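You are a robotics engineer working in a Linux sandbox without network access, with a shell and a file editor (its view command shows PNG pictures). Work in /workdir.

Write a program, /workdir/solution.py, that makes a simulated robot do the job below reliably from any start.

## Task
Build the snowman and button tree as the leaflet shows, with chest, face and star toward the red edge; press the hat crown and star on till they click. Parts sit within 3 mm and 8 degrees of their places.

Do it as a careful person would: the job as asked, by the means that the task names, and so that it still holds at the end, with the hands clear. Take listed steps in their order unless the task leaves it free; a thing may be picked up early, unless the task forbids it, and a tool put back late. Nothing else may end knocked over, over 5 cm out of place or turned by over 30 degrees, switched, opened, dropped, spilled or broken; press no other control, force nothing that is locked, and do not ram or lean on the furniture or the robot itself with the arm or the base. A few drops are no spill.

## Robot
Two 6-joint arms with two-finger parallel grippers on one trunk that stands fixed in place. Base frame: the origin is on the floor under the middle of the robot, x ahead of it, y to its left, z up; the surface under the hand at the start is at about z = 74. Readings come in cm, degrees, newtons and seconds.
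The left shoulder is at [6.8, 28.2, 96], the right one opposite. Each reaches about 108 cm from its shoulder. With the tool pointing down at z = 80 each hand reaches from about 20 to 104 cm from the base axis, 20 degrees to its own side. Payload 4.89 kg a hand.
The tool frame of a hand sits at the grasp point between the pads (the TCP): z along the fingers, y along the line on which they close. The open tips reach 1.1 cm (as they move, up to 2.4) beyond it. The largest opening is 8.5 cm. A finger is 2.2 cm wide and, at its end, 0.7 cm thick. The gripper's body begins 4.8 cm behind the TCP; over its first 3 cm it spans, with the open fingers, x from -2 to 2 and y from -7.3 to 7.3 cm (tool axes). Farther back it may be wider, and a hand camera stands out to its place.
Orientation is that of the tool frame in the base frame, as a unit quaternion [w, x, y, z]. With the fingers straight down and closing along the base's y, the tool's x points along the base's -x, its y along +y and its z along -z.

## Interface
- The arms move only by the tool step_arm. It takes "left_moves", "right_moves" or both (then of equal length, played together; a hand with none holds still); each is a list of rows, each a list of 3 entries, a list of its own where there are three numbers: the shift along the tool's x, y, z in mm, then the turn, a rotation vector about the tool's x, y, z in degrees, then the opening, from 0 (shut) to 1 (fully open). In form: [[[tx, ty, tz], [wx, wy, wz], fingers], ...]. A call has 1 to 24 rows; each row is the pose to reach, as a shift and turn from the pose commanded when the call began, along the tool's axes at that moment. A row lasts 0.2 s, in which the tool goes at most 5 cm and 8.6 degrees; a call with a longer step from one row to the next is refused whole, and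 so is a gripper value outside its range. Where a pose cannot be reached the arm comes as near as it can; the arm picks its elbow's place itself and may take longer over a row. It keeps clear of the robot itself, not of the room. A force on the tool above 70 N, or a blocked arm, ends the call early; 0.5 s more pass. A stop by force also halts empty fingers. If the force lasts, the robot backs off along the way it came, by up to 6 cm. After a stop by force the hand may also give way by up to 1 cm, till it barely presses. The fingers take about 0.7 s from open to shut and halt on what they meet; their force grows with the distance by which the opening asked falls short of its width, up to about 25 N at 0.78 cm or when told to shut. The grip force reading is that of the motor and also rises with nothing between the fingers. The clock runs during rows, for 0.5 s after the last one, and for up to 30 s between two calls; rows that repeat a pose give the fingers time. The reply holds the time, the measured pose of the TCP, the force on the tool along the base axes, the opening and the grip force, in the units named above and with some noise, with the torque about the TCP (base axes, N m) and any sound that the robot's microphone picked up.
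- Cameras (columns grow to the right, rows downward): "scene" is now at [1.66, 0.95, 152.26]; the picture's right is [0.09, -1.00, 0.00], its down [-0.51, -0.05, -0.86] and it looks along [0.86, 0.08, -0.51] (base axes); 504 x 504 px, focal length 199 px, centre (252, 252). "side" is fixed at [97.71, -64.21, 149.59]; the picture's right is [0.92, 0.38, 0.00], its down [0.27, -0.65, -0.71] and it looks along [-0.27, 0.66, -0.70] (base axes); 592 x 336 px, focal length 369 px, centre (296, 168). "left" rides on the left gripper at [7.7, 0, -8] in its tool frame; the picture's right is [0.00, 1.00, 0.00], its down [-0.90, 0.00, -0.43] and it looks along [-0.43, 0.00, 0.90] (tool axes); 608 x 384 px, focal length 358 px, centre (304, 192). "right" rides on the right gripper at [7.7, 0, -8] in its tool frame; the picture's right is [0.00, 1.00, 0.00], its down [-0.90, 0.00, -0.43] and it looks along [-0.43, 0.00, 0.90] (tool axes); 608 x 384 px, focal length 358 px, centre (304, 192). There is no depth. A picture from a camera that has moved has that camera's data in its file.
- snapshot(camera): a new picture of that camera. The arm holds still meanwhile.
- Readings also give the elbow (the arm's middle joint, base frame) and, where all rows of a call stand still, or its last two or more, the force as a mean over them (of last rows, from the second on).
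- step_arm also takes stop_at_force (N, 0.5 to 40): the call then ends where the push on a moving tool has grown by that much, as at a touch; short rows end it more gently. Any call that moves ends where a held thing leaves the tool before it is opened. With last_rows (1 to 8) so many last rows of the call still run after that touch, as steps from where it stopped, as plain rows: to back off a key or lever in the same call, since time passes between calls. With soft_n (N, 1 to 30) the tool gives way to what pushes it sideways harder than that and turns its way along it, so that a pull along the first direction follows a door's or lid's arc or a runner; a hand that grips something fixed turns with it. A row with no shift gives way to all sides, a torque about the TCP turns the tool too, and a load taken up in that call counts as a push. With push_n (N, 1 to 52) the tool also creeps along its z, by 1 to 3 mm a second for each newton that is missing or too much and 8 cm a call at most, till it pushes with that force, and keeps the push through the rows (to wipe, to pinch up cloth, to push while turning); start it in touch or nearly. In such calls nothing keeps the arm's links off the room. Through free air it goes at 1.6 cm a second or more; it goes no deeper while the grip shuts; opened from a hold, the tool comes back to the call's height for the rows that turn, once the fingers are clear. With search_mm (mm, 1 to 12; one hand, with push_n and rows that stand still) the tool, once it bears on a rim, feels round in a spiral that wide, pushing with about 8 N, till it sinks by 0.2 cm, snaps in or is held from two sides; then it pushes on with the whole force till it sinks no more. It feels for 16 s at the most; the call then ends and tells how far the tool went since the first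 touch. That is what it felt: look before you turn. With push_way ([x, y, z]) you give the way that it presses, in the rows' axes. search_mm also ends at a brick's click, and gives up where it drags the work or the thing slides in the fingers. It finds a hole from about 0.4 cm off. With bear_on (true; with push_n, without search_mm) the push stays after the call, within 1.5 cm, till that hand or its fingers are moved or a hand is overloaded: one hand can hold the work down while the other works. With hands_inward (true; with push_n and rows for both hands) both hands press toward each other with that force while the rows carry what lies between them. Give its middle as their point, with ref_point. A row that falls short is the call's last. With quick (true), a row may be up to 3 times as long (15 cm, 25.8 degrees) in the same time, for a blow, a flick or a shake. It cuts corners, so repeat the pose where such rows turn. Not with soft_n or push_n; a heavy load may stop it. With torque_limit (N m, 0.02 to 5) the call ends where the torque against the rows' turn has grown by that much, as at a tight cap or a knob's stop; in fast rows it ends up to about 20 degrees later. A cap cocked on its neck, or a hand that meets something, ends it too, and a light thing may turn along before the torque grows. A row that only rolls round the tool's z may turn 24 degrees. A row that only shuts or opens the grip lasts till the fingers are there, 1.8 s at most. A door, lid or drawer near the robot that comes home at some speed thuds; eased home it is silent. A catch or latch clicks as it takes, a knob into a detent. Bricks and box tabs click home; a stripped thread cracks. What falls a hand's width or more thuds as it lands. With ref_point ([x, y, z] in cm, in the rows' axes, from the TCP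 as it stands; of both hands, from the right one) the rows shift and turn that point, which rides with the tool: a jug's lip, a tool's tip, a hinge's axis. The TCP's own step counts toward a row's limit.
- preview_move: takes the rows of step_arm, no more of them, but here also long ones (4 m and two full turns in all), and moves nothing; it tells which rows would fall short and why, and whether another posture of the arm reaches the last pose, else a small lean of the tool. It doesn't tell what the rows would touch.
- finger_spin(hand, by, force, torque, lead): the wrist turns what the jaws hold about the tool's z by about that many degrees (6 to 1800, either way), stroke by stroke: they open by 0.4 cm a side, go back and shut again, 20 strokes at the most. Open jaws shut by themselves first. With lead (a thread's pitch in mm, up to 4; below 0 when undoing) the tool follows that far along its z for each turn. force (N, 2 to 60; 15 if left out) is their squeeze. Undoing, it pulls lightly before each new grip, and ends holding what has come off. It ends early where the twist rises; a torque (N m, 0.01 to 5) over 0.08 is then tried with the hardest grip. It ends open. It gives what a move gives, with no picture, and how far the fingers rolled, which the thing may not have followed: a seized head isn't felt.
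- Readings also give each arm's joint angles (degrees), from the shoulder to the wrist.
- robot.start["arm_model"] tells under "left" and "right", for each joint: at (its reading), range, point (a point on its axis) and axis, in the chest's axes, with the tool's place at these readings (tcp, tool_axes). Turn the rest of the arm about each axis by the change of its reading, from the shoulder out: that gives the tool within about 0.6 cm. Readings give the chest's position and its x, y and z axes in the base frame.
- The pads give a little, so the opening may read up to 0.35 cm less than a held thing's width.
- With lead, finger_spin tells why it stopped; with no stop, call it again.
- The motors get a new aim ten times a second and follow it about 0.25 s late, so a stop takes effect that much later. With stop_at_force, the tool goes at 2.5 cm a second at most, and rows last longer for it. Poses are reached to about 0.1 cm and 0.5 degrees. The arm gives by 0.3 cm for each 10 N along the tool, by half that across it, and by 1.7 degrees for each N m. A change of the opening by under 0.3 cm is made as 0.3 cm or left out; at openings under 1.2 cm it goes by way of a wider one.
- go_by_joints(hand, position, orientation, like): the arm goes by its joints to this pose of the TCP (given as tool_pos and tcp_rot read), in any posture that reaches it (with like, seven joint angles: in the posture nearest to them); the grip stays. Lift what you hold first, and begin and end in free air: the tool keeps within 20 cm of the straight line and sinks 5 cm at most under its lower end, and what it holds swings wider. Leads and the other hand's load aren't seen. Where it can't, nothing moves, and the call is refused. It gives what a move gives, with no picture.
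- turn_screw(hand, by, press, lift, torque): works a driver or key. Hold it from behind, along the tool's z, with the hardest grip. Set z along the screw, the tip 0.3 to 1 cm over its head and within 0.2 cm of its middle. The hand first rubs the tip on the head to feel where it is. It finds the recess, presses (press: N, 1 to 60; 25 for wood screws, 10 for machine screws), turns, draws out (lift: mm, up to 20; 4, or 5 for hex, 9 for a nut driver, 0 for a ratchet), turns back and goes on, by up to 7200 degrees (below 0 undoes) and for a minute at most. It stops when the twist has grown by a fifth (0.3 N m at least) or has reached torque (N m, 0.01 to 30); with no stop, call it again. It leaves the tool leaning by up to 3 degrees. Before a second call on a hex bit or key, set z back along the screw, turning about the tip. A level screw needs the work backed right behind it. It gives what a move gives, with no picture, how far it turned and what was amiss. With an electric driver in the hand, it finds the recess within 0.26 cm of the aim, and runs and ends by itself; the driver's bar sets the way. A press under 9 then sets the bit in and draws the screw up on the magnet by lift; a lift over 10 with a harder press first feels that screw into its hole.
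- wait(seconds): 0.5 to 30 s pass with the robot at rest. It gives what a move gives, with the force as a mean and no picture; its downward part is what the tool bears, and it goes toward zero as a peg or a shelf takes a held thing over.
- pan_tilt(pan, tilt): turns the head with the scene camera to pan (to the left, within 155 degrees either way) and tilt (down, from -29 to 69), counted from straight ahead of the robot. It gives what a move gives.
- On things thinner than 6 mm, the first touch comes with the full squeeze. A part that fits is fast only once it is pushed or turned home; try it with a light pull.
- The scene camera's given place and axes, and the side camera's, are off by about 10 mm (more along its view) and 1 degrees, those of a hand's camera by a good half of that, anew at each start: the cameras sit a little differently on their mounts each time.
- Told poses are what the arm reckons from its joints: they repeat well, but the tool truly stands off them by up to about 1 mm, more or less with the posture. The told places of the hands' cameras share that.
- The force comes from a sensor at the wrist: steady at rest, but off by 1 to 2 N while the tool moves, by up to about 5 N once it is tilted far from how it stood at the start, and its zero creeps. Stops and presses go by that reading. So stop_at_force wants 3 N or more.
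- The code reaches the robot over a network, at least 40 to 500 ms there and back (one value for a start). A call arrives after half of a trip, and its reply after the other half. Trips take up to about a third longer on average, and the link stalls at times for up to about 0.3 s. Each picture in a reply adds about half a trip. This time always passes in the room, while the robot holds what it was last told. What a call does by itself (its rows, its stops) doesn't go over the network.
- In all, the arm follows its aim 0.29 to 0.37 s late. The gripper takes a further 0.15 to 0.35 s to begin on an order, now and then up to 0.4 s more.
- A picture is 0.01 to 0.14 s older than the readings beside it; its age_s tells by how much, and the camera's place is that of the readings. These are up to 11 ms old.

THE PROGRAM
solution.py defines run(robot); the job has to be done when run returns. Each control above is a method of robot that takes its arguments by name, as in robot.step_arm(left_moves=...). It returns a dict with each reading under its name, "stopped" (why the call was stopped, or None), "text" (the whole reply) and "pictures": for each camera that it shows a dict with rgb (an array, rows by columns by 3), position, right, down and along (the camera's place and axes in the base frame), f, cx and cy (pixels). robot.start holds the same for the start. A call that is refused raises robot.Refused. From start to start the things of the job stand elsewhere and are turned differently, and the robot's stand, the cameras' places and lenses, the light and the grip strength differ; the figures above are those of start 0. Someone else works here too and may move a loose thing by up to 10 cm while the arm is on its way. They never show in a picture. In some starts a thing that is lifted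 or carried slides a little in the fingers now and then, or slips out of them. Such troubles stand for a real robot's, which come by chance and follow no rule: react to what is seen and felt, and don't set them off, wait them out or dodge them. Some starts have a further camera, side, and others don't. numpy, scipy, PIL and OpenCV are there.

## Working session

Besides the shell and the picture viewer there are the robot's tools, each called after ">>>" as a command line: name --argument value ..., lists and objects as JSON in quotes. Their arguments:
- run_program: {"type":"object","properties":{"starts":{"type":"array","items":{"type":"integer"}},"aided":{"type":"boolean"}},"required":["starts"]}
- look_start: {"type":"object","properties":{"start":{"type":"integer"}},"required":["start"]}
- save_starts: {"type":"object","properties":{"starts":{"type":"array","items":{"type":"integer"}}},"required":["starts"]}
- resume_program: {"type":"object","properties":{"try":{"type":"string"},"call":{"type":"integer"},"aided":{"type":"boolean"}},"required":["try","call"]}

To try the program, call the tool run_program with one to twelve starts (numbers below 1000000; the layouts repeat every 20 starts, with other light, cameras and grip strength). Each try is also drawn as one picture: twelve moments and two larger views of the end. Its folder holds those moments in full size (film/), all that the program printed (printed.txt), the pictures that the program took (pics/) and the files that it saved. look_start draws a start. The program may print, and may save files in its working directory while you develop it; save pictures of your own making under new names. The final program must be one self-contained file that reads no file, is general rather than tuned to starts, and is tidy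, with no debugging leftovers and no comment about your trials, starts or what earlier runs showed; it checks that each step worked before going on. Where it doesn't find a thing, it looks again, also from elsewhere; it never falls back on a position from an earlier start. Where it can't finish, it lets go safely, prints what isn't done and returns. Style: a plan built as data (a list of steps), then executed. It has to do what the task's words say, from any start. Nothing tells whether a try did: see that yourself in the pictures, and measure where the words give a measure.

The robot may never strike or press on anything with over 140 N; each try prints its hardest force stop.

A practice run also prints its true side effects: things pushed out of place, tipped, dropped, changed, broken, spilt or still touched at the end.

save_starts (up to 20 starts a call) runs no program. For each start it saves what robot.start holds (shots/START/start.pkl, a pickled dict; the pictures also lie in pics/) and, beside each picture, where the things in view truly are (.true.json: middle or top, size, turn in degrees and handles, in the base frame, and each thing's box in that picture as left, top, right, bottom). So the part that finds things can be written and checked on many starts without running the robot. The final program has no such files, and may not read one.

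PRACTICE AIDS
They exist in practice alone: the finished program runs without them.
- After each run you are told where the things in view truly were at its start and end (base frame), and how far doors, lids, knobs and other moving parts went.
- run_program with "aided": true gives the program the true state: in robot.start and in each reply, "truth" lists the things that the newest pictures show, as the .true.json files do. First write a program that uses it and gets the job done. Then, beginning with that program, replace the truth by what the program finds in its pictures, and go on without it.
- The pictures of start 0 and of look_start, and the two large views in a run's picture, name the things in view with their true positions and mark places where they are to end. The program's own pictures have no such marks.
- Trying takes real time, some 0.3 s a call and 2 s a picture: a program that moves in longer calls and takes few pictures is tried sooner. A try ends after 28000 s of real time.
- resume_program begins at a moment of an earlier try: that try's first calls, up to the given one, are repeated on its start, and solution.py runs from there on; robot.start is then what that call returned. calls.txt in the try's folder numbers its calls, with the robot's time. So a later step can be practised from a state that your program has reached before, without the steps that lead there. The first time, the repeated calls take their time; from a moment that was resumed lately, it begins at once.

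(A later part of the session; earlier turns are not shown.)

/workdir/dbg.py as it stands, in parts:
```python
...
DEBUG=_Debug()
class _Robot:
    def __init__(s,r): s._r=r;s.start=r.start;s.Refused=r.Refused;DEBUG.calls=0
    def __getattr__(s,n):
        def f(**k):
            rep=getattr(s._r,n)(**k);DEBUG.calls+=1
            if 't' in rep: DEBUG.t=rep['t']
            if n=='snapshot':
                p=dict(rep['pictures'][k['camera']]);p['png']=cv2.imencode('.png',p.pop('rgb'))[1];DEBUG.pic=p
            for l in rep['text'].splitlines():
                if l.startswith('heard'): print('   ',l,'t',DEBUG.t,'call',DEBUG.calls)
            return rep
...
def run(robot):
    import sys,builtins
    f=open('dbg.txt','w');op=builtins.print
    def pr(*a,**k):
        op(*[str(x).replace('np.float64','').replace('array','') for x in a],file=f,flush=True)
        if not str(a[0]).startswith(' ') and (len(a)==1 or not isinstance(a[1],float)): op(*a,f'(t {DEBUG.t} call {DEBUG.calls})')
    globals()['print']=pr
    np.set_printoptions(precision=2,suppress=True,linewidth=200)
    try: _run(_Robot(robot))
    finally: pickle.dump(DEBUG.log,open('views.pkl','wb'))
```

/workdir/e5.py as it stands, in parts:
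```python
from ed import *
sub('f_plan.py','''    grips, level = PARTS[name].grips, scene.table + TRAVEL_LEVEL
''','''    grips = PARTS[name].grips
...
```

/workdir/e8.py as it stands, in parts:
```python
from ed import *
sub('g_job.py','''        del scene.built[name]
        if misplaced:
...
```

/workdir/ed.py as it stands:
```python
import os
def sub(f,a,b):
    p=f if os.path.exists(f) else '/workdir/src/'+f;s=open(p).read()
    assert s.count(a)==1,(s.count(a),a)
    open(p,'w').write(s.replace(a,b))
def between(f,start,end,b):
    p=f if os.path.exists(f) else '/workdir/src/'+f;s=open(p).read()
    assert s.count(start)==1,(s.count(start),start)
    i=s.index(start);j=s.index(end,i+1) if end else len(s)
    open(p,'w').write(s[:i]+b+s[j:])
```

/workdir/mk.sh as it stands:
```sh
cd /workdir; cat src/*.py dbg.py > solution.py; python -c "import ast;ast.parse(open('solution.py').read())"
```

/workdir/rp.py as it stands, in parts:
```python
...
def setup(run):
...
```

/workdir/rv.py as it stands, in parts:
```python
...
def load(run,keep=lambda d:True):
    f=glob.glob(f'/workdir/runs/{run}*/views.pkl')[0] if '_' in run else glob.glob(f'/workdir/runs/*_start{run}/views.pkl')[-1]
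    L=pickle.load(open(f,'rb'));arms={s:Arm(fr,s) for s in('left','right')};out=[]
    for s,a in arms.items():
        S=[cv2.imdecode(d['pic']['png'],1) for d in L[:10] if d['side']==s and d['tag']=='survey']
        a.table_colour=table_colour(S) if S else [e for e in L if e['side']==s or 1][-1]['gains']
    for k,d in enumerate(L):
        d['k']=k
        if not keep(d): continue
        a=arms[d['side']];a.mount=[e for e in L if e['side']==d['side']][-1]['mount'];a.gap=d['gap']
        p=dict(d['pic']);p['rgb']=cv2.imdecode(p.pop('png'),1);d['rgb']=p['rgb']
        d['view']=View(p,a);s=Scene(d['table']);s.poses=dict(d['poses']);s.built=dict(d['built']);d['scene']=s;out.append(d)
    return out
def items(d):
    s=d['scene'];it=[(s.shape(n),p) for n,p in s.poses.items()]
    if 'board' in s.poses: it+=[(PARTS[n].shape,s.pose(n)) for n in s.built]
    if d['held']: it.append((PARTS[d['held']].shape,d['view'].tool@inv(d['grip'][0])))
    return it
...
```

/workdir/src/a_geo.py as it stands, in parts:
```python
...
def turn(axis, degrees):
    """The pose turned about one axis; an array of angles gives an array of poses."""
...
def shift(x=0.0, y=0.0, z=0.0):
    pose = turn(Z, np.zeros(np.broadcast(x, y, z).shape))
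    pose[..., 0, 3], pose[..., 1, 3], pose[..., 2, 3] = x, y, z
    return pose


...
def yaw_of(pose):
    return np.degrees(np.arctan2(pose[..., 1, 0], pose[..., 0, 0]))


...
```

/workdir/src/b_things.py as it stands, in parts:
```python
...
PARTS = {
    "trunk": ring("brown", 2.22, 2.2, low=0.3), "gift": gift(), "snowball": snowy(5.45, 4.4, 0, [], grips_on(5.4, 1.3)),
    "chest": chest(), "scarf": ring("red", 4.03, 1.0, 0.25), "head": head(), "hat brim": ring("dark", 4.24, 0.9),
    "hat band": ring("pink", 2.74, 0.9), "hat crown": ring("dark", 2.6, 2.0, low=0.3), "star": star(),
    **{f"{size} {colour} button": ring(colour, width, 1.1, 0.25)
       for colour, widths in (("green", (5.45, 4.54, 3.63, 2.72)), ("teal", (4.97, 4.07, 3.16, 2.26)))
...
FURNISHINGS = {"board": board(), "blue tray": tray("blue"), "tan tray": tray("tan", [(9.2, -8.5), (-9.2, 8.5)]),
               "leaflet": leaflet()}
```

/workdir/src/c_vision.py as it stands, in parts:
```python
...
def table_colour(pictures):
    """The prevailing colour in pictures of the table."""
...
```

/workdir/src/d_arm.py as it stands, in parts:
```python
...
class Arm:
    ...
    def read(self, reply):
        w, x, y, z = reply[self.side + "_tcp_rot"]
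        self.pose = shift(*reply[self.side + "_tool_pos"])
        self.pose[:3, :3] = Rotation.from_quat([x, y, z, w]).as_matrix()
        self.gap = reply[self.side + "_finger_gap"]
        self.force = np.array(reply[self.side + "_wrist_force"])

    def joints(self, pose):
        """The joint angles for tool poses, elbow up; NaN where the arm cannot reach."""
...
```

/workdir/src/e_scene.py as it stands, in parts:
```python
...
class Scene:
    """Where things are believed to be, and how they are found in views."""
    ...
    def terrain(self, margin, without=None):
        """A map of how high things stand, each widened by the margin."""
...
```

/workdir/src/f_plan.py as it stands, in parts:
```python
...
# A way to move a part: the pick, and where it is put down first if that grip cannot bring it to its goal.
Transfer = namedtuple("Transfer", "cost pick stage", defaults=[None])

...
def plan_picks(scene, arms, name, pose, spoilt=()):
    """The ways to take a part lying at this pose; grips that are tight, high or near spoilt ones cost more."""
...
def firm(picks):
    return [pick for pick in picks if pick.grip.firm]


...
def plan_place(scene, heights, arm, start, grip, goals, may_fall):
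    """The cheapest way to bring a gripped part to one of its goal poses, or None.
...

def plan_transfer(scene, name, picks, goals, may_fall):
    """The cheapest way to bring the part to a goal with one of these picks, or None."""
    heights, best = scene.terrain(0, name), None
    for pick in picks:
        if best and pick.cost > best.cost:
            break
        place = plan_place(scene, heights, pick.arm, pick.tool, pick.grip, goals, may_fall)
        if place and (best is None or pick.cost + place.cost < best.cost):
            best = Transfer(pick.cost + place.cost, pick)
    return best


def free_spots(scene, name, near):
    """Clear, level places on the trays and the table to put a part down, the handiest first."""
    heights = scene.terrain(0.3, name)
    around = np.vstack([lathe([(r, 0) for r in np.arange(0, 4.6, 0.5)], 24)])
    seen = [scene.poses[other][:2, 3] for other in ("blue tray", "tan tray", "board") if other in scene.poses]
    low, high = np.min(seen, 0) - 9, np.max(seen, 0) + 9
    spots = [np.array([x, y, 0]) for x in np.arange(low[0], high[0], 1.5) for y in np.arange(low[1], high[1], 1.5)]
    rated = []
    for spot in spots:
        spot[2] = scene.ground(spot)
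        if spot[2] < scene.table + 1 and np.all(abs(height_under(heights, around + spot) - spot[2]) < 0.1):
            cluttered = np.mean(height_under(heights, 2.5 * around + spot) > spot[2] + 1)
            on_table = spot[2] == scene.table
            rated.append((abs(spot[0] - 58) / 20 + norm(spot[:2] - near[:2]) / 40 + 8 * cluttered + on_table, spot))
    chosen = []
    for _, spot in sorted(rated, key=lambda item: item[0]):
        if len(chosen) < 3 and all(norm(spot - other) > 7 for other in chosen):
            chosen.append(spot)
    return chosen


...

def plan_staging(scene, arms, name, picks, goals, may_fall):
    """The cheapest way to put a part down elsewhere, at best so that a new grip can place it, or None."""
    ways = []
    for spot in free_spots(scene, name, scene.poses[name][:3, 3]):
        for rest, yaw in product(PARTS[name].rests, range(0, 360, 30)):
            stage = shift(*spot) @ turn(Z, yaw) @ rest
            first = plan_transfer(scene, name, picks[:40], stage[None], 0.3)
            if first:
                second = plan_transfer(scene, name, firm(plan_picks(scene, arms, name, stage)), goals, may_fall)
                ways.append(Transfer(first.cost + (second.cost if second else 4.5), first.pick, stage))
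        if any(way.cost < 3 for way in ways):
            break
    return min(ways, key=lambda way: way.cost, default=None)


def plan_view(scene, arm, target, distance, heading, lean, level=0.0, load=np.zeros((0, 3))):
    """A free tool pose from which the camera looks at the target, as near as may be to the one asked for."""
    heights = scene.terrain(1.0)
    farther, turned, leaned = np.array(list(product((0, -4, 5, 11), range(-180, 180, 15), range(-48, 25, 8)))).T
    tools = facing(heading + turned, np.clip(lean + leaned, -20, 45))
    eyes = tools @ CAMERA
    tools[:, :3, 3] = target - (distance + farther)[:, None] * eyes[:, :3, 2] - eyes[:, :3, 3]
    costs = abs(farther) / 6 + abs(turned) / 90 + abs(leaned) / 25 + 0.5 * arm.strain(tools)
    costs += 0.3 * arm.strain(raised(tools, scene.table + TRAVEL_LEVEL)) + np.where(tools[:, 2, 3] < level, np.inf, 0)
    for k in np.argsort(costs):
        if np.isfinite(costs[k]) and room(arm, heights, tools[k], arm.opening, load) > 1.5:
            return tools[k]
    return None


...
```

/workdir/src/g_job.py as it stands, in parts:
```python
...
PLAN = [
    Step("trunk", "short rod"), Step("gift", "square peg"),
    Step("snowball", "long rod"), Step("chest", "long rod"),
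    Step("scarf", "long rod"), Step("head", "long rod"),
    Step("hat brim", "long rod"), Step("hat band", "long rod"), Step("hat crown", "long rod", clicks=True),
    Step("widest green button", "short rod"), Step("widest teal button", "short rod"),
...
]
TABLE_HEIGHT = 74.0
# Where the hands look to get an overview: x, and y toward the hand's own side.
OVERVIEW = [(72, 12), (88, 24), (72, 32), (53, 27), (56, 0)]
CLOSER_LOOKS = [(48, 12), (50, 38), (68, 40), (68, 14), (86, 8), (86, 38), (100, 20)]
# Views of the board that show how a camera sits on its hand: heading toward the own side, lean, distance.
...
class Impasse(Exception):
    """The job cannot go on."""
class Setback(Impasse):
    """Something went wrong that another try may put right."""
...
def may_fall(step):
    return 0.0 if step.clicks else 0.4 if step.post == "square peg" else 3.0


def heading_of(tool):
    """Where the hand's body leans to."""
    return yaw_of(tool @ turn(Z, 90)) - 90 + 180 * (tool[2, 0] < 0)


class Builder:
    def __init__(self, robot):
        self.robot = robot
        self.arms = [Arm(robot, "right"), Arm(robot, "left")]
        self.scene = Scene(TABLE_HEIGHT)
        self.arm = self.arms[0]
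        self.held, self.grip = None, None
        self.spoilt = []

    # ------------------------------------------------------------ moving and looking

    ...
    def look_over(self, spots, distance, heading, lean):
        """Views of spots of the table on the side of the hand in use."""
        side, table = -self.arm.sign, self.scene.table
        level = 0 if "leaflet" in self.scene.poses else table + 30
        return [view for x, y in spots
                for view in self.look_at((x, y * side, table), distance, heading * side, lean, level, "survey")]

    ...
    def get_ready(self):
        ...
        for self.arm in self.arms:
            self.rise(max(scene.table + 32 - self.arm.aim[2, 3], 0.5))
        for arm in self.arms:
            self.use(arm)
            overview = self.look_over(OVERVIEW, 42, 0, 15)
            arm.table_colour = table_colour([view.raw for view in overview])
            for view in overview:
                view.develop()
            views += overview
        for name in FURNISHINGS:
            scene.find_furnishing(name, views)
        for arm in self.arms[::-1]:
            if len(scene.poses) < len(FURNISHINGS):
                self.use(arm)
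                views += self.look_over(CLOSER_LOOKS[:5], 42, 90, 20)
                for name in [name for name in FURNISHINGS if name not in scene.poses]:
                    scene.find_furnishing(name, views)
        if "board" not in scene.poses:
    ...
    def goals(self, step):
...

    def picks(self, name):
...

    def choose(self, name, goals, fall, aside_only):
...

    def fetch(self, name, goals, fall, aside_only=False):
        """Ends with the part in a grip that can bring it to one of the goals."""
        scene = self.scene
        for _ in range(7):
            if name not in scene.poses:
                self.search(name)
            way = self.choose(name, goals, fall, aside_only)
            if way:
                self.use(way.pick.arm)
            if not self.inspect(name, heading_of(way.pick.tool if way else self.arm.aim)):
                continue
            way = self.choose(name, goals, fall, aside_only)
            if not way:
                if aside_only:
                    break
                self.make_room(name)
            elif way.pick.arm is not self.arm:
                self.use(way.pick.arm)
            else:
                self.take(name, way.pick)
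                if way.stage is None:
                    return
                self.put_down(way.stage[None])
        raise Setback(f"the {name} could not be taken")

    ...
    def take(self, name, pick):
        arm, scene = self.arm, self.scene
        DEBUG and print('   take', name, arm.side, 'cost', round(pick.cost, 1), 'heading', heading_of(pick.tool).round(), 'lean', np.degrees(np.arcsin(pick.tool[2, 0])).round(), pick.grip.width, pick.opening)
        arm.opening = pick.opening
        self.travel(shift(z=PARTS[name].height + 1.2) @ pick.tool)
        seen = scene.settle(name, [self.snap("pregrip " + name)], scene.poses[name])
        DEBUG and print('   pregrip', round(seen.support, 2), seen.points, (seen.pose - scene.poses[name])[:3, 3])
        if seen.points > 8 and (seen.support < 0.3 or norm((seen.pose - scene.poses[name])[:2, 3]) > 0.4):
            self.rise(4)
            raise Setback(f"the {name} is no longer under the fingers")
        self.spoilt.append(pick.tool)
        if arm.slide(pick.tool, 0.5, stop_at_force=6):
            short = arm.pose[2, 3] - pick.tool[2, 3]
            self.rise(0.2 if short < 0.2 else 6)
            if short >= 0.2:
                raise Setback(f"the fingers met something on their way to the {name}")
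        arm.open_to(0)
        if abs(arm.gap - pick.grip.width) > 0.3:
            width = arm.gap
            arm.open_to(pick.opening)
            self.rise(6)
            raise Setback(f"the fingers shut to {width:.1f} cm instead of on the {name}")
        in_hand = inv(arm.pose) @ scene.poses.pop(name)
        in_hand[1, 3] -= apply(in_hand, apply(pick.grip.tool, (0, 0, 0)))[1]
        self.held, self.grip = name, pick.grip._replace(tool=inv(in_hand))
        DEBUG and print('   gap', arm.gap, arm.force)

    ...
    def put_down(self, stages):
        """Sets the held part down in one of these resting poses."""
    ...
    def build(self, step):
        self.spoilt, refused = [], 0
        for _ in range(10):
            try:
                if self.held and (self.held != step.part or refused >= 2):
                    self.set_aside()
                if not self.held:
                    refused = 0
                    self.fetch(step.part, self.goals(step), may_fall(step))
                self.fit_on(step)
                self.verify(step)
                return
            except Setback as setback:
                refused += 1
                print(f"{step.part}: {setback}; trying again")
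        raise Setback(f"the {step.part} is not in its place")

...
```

View /workdir/v/a.png

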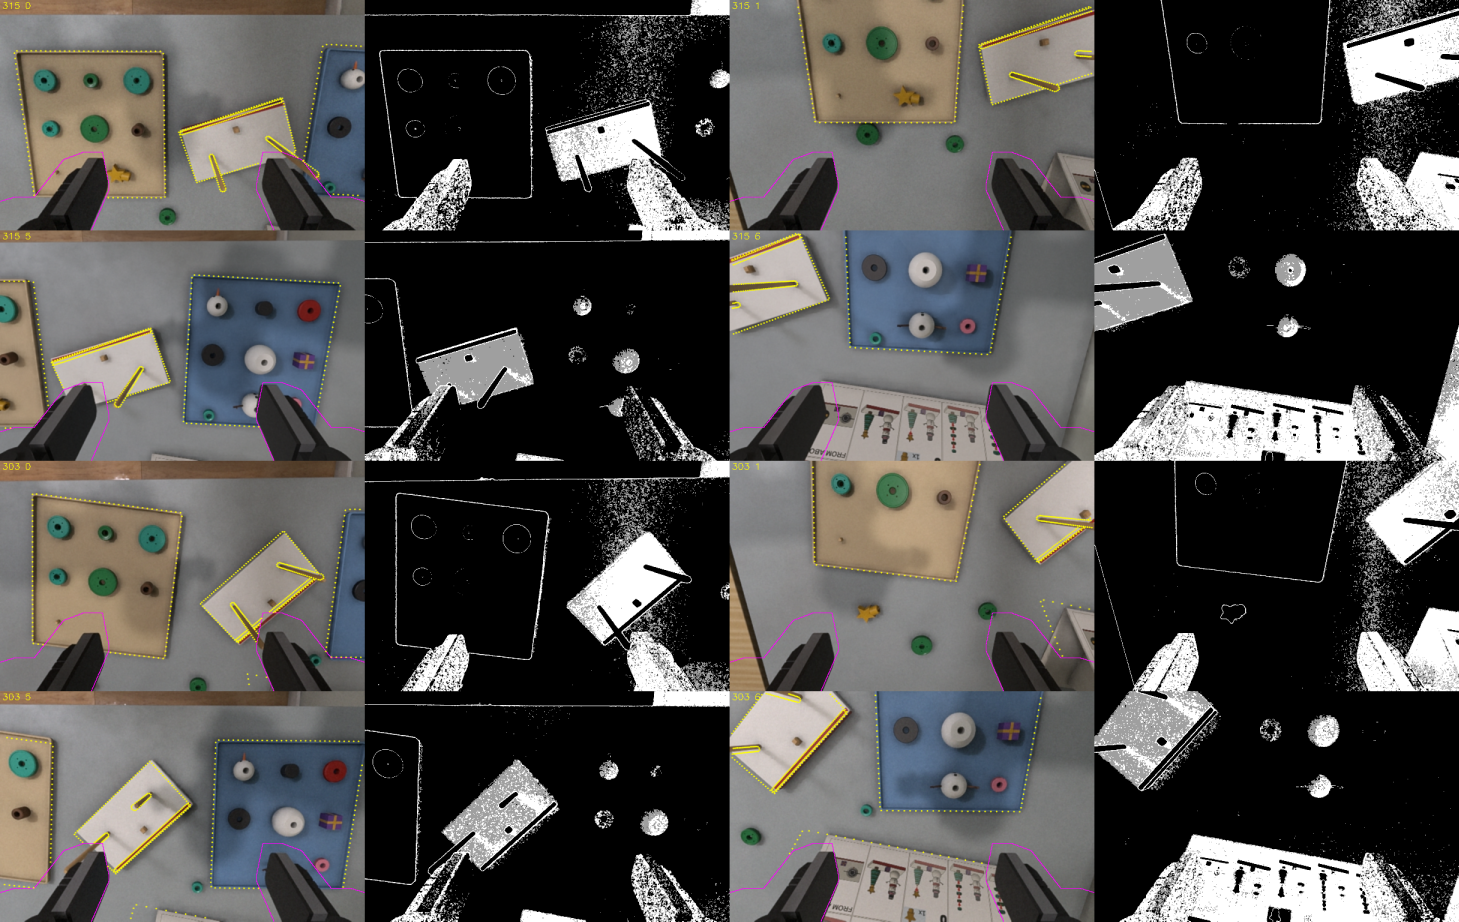

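```bash
cd /workdir && python - <<'E'
import glob,re
R=[]
for f in glob.glob('runs/02[13]_*/dbg.txt'):
    L=open(f).read().splitlines()
    for i,l in enumerate(L):
        if 'pregrip' in l:
            m=l.split();R.append((float(m[1]),int(m[2]),f[5:17],L[i-1][:40],l[12:60],L[i+1][:70]))
R.sort()
print(len(R))
for r in R[:26]: print(*r[2:],sep=' | ')
E
cat t38.py; cat st.py
```

```text
463
021_start412 |    take hat band left cost 0.1 heading - | .05 72 [0.12 0.   0.  ] | hat band: the hat band is no longer under the fingers; trying again
021_start406 |    take medium teal button right cost 0. | .05 85 [-0.06 -0.02  0.  ] | medium teal button: the medium teal button is no longer under the fing
021_start417 |    take small teal button left cost 0.0  | .1 61 [-0.04 -0.04 -0.  ] | small teal button: the small teal button is no longer under the finger
021_start418 |    take widest green button right cost 0 | .11 120 [-0.02  0.05 -0.  ] | widest green button: the widest green button is no longer under the fi
023_start507 |    take large teal button right cost 0.0 | .14 114 [0.05 0.04 0.02] | large teal button: the large teal button is no longer under the finger
023_start518 |    take gift left cost 0.1 heading -185. | .15 181 [ 0.07 -0.12 -0.01] | gift: the gift is no longer under the fingers; trying again
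021_start414 |    take trunk right cost 0.1 heading -12 | .2 52 [ 0.15 -0.03 -0.  ] | trunk: the trunk is no longer under the fingers; trying again
023_start501 |    take trunk right cost 0.1 heading -12 | .31 54 [-0.18 -0.14 -0.  ] | trunk: the fingers shut to 0.0 cm instead of on the trunk; trying agai
021_start409 |    take medium teal button right cost 0. | .65 79 [ 0.01  0.05 -0.  ] |    gap 3.13 [0.  0.  1.9]
021_start417 |    take star right cost 2.4 heading -80. | .71 100 [ 0.05 -0.03  0.04] |    gap 4.0 [ 0.   0.6 -0.2]
021_start414 |    take large teal button right cost 0.1 | .73 97 [ 0.02  0.05 -0.  ] |    gap 3.96 [-0.6 -1.6  0.5]
023_start510 |    take gift right cost 0.1 heading -90. | .73 187 [-0.   -0.07  0.02] |    gap 2.61 [ 2.1 -1.6  1.7]
021_start414 |    take medium teal button right cost 0. | .74 74 [-0.03 -0.1   0.  ] |    gap 3.12 [-1.1 -1.7  0.7]
021_start409 |    take large teal button right cost 0.0 | .74 101 [ 0.01  0.04 -0.01] |    gap 3.99 [-0.1  0.3  1.9]
023_start510 |    take star right cost 5.8 heading 177. | .74 116 [-0.02  0.02  0.12] |    gap 4.52 [ 0.1 -1.   0.6]
021_start409 |    take widest teal button right cost 0. | .74 120 [-0.04  0.03 -0.  ] |    gap 4.91 [-0.9  0.   4.6]
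021_start406 |    take chest left cost 1.0 heading -119 | .74 159 [-0.04 -0.2  -0.  ] |    gap 4.45 [-0.1  2.1 -1. ]
021_start414 |    take small green button right cost 0. | .75 64 [0.03 0.06 0.  ] |    gap 2.68 [-0.7 -1.6  1. ]
021_start409 |    take small green button right cost 0. | .78 67 [0.01 0.05 0.  ] |    gap 2.69 [-0.9 -0.6  2.5]
021_start412 |    take gift left cost 0.1 heading -2.0  | .78 186 [0.04 0.01 0.  ] |    gap 2.6 [ 0.  -0.1  0.6]
021_start416 |    take star right cost 2.8 heading -191 | .79 99 [-0.1  0.   0.1] |    gap 4.96 [1.2 0.1 1.1]
021_start414 |    take widest teal button right cost 0. | .79 120 [-0.04 -0.02 -0.  ] |    gap 4.88 [-0.6 -1.7  0.8]
021_start414 |    take hat crown left cost 0.0 heading  | .8 69 [-0.01 -0.04  0.  ] |    gap 2.56 [ 0.7 -1.8  4.4]
023_start507 |    take star right cost 3.3 heading 24.0 | .8 118 [-0.18 -0.05  0.38] |    gap 4.0 [ 0.3  2.4 -0.9]
021_start414 |    take gift left cost 0.1 heading -0.0  | .84 189 [ 0.07  0.02 -0.  ] |    gap 2.6 [ 2.  -2.2  5.5]
021_start406 |    take gift left cost 0.1 heading -0.0  | .85 177 [ 0.02 -0.02  0.01] |    gap 2.6 [-0.2  1.2  0. ]
from rv import *
for f in sorted(glob.glob('runs/0[12][51]_*/views.pkl')):
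    run=f[5:17]
    L=load(run,lambda d:d['tag']=='pregrip star')
    if not L: continue
    d=L[0];s=d['scene'];b=Builder(fr);b.scene=s;b.arm=b.arms[d['side']=='left'];b.arm.aim=d['view'].tool
    o=b.arms[d['side']!='left'];o.aim=parking(o);s.left_bound=max(s.poses["blue tray"][1, 3] + TRAY_TO_BOUND, LEFT_BOUND)
    t=time.time();w=b.choose('star',b.goals(PLAN[-1]),0,False);t=time.time()-t
    p=w.pick;low=apply(p.tool,hand_points(4.0))[:,2].min()-s.ground(middle_of('star',s.poses['star']))
    msg=''
    if w.stage is not None:
        a=p.arm;a.aim=p.tool;P=s.poses.pop('star');b.held='star';b.grip=p.grip
        path=plan_path(s,a,shift(z=3)@w.stage@p.grip.tool,p.grip.width,b.load(),True);msg=f"top {max(q[2,3] for q in path):.0f} stage {w.stage[:3,3].round()} tilt {tilt_of(w.stage):.0f}"
    print(run,f"{t:.1f}s cost {w.cost:.1f} pick {p.cost:.1f} {p.arm.side} w{p.grip.width} low {low:.2f}",msg)
import sys,glob,re
for f in sorted(sum([glob.glob(f'/workdir/runs/{r}*/dbg.txt') for r in sys.argv[1:]],[])):
    part='';o=[]
    for l in open(f):
        if re.match(r'^[a-z ]+ [0-9.]+$',l): part=''.join(w[:3] for w in l.split()[:-1] if w!='button')
        n=[float(x) for x in re.findall(r'-?\d+\.?\d*',l)]
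        if l.startswith('   down True') and n[0]>.36: o.append(f'{part}:catch{n[0]:.1f}/{n[1]:.1f}')
        if l.startswith('   down False') and abs(n[2])+abs(n[3])>3: o.append(f'{part}:side{n[2]:.1f},{n[3]:.1f}')
        if l.startswith('   verify') and (n[0]<.6 or abs(n[4])>.4): o.append(f'{part}:ver{n[0]}z{n[4]}')
        if l.startswith('   pregrip') and n[0]<.7: o.append(f'{part}:pre{n[0]}')
        if l.startswith('   sight') and 0.3<n[0]<.75: o.append(f'{part}:sight{n[0]}')
        if l.startswith('   tip') and (n[0]<.5 or abs(n[2])+abs(n[3])>.1): o.append(f'{part}:tip{n[0]}({n[2]},{n[3]})')
        if l.startswith('   in hand') and (n[0]<.7 or abs(n[2])>.25 or n[8]>n[0]+.08): o.append(f'{part}:hand{n[0]}/{n[8]} x{n[2]}/{n[10]} t{n[15]}')
        if l.startswith('   press') and n[0]>30: o.append(f'{part}:press{n[0]:.0f}')
        if l.startswith('   stopped') or l.startswith('   make room'): o.append(part+':'+l.strip()[:70])
        if 'trying again' in l or 'Stopped' in l or 'confirm' in l: o.append('<'+l.strip().replace('; trying again','')[:70]+'>')
        if 'heard' in l and 'snap' not in l: o.append(part+':'+l.strip()[:40])
    print(f.split('/')[-2][4:],' '.join(o))
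```

```bash
cd /workdir && python - <<'E'
from ed import *
between('f_plan.py','def plan_transfer','def free_spots','''def plan_transfer(scene, name, picks, goals, may_fall):
    """The cheapest way to bring the part to a goal with one of these picks, or None."""
    heights, best, hopeless = scene.terrain(0, name), None, set()
    for pick in picks:
        if best and pick.cost > best.cost:
            break
        # Grips that differ only by a turn about a round part's axis are of one kind.
        kind = (pick.arm, *(goals @ pick.grip.tool).mean(0).round(1).ravel())
        place = kind not in hopeless and plan_place(scene, heights, pick.arm, pick.tool, pick.grip, goals, may_fall)
        if not place:
            hopeless.add(kind)
        elif best is None or pick.cost + place.cost < best.cost:
            best = Transfer(pick.cost + place.cost, pick)
    return best


''')
between('f_plan.py','def plan_staging','def plan_view','''def plan_staging(scene, arms, name, picks, goals, may_fall):
    """The cheapest way to put a part down elsewhere, at best so that a new grip can place it, or None."""
    ways, yaws = [], turn(Z, np.arange(0, 360, 30))
    for spot in free_spots(scene, name, scene.poses[name][:3, 3]):
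        for rest, turns in product(PARTS[name].rests, yaws[:, None] if PARTS[name].period else [yaws]):
            stages = shift(*spot) @ turns @ rest
            first = plan_transfer(scene, name, picks[:40], stages, 0.3)
            if first:
                second = plan_transfer(scene, name, firm(plan_picks(scene, arms, name, stages[0])), goals, may_fall)
                ways.append(Transfer(first.cost + (second.cost if second else 4.5), first.pick, stages))
        if any(way.cost < 3 for way in ways):
            break
    return min(ways, key=lambda way: way.cost, default=None)


''')
sub('f_plan.py','"cost pick stage"','"cost pick stages"')
sub('g_job.py','''                if way.stage is None:
                    return
                self.put_down(way.stage[None])
        raise Setback(f"the {name} could not be taken")''','''                if way.stages is None:
                    return
                self.put_down(way.stages)
        raise Impasse(f"the {name} could not be taken")''')
sub('g_job.py','''        for _ in range(7):
            if name not in scene.poses:''','''        while self.patience > 0:
            self.patience -= 1
            if name not in scene.poses:''')
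sub('g_job.py','''                if aside_only:
                    break
''','''                if aside_only:
                    raise Setback(f"the {name} cannot be moved aside")
''')
sub('g_job.py','''        self.spoilt = []

''','''        self.spoilt, self.patience = [], 0

''')
sub('g_job.py','self.spoilt, refused = [], 0','self.spoilt, self.patience, refused = [], PATIENCE, 0')
sub('g_job.py','TABLE_HEIGHT = 74.0\n','''TABLE_HEIGHT = 74.0
# How often the hands may set out for a part within one step.
PATIENCE = 24
''')
sub('g_job.py','seen.support < 0.3 or','seen.support < 0.48 or')
sub('g_job.py','''            views += overview
''','''            views += overview + self.look_over([FAR_END], 50, 160, 15)
''')
sub('g_job.py','CLOSER_LOOKS = [','FAR_END = (92, 26)\nCLOSER_LOOKS = [')
E
sed -i 's/w.stage is/w.stages is/; s/w.stage@/w.stages[0]@/; s/w.stage\[:3,3\]/w.stages[0][:3,3]/; s/tilt_of(w.stage)/tilt_of(w.stages[0])/' t38.py
cat > t45.py <<'E'
from rp import *
b,V,P=setup('023_start501');s=b.scene
print({n:(p[:2,3].round(),yaw_of(p).round()) for n,p in s.poses.items() if n in FURNISHINGS})
for a in b.arms:
    t=plan_view(Scene(74.),a,np.array([92,-26*a.sign,74.]),50,-160*a.sign,15,104);print(a.side,t[:3,3],heading_of(t),np.degrees(np.arcsin(t[2,0])),a.joints(t))
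for phantom in (0,1):
  if phantom: s.poses['leaflet']=shift(50,0,74)
  for st in PLAN[:6]+PLAN[-2:]:
    t=time.time();w=b.choose(st.part,b.goals(st),may_fall(st),False)
    print(phantom,st.part,f'{time.time()-t:.1f}s',w and (round(w.cost,1),w.stages is not None))
E
timeout 550 python t45.py
```

```text
{'board': (array([59., -1.]), np.float64(-84.0)), 'blue tray': (array([54., 25.]), np.float64(2.0)), 'tan tray': (array([ 55., -29.]), np.float64(-0.0)), 'leaflet': (array([77., 25.]), np.float64(-10.0))}
right [ 90.38 -26.59 113.58] -160.0 22.99999999999999 [ -0.92  39.31  45.88 106.82  81.98 160.61]
left [ 90.38  26.59 113.58] -200.0 22.99999999999999 [ -0.94  39.31  45.89 106.82  81.97 160.6 ]
0 trunk 0.4s (np.float64(0.4), False)
0 gift 0.1s (np.float64(1.1), False)
0 snowball 0.6s (np.float64(1.4), False)
0 chest 0.3s (np.float64(1.1), False)
0 scarf 0.6s (np.float64(0.9), False)
0 head 0.2s (np.float64(0.9), False)
0 small teal button 0.9s (np.float64(0.9), False)
0 star 2.7s (np.float64(1.7), True)
1 trunk 0.8s []
1 gift 0.3s None
1 snowball 1.0s None
1 chest 0.3s []
1 scarf 1.5s (np.float64(5.2), True)
1 head 0.5s None
1 small teal button 1.0s []
1 star 2.2s (np.float64(6.9), True)
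```

```bash
cd /workdir && python - <<'E'
from ed import *
sub('g_job.py','self.look_over([FAR_END], 50, 160, 15)','self.look_over([FAR_END], 50, 160, 35)')
sub('dbg.py',"            rep=getattr(s._r,n)(**k);DEBUG.calls+=1\n","            if time.time()-DEBUG.began>1500: raise RuntimeError('watchdog')\n            rep=getattr(s._r,n)(**k);DEBUG.calls+=1\n")
sub('dbg.py',"DEBUG.calls=0","DEBUG.calls=0;DEBUG.began=time.time();DEBUG.cpu=time.process_time()")
sub('dbg.py',"finally: pickle.dump","finally: pr('   real',round(time.time()-DEBUG.began),'cpu',round(time.process_time()-DEBUG.cpu));pickle.dump")
sub('rv.py',"a.table_colour=table_colour(S) if S else","a.table_colour=table_colour(S) if S and f.split('/')[-2]<'023' else")
sub('rv.py',"if e['side']==s or 1]","if e['side']==s]")
E
sh mk.sh; grep -n "time" dbg.py | head; ls runs | tail -3; head -c 600 runs/023_start500/calls.txt; tail -2 runs/023_start500/calls.txt; ls -la --time-style=full-iso runs/023_start500 runs/023_start502 | cut -c25-
```

```text
2:import pickle, time
10:    def __init__(s,r): s._r=r;s.start=r.start;s.Refused=r.Refused;DEBUG.calls=0;DEBUG.began=time.time();DEBUG.cpu=time.process_time()
13:            if time.time()-DEBUG.began>1500: raise RuntimeError('watchdog')
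32:    finally: pr('   real',round(time.time()-DEBUG.began),'cpu',round(time.process_time()-DEBUG.cpu));pickle.dump(DEBUG.log,open('views.pkl','wb'))
023_start513
023_start517
023_start518
1 1.3 s step_arm
2 2.7 s step_arm
3 5.1 s step_arm
4 7.0 s step_arm
5 7.4 s snapshot
6 9.5 s step_arm
7 9.8 s snapshot
8 12.1 s step_arm
9 12.4 s snapshot
10 14.8 s step_arm
11 15.1 s snapshot
12 17.9 s step_arm
13 18.2 s snapshot
14 21.7 s step_arm
15 25.1 s step_arm
16 25.4 s snapshot
17 27.6 s step_arm
18 27.9 s snapshot
19 30.1 s step_arm
20 30.5 s snapshot
21 32.9 s step_arm
22 33.2 s snapshot
23 36.0 s step_arm
24 36.3 s snapshot
25 46.3 s step_arm
26 46.6 s snapshot
27 50.5 s step_arm
28 50.8 s snapshot
29 53.6 s step_arm
30 53.9 s snapshot
31 58.5 s step_arm
32 58.8 s snapshot
33 64.9 363 833.0 s snapshot
364 839.2 s step_arm


t     4096 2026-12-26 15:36:53.542973451 +0000 .
t     4096 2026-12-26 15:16:37.851028046 +0000 ..
t     7488 1970-01-01 00:00:00.000000000 +0000 calls.txt
t    14416 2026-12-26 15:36:19.138974996 +0000 dbg.txt
t     4096 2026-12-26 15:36:53.230973465 +0000 film
t  1071764 1970-01-01 00:00:00.000000000 +0000 film.png
t    12288 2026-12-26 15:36:18.953911368 +0000 pics
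t       55 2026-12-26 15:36:19.138974996 +0000 printed.txt
t    81486 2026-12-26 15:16:05.298971906 +0000 solution.py
t 28786635 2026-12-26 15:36:23.818974786 +0000 views.pkl



t     4096 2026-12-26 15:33:51.262981637 +0000 .
t     4096 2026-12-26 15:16:37.851028046 +0000 ..
t     6959 1970-01-01 00:00:00.000000000 +0000 calls.txt
t    13643 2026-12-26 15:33:19.394983068 +0000 dbg.txt
t     4096 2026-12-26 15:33:50.402981676 +0000 film
t  1074643 1970-01-01 00:00:00.000000000 +0000 film.png
t    12288 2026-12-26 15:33:18.876859639 +0000 pics
t       55 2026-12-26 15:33:19.394983068 +0000 printed.txt
t    81486 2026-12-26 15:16:04.992700150 +0000 solution.py
t 27834220 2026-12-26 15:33:23.074982903 +0000 views.pkl
```

```bash
cd /workdir && python - <<'E'
from ed import *
sub('dbg.py',"if time.time()-DEBUG.began>1500:","if time.time()-DEBUG.began>2700 or DEBUG.calls>800 or time.process_time()-DEBUG.cpu>1200:")
E
sh mk.sh; df -h /workdir | tail -1; du -sh runs
```

```text
/dev/vda        252G  5.0G   77G   7% /
3.5G	runs
```

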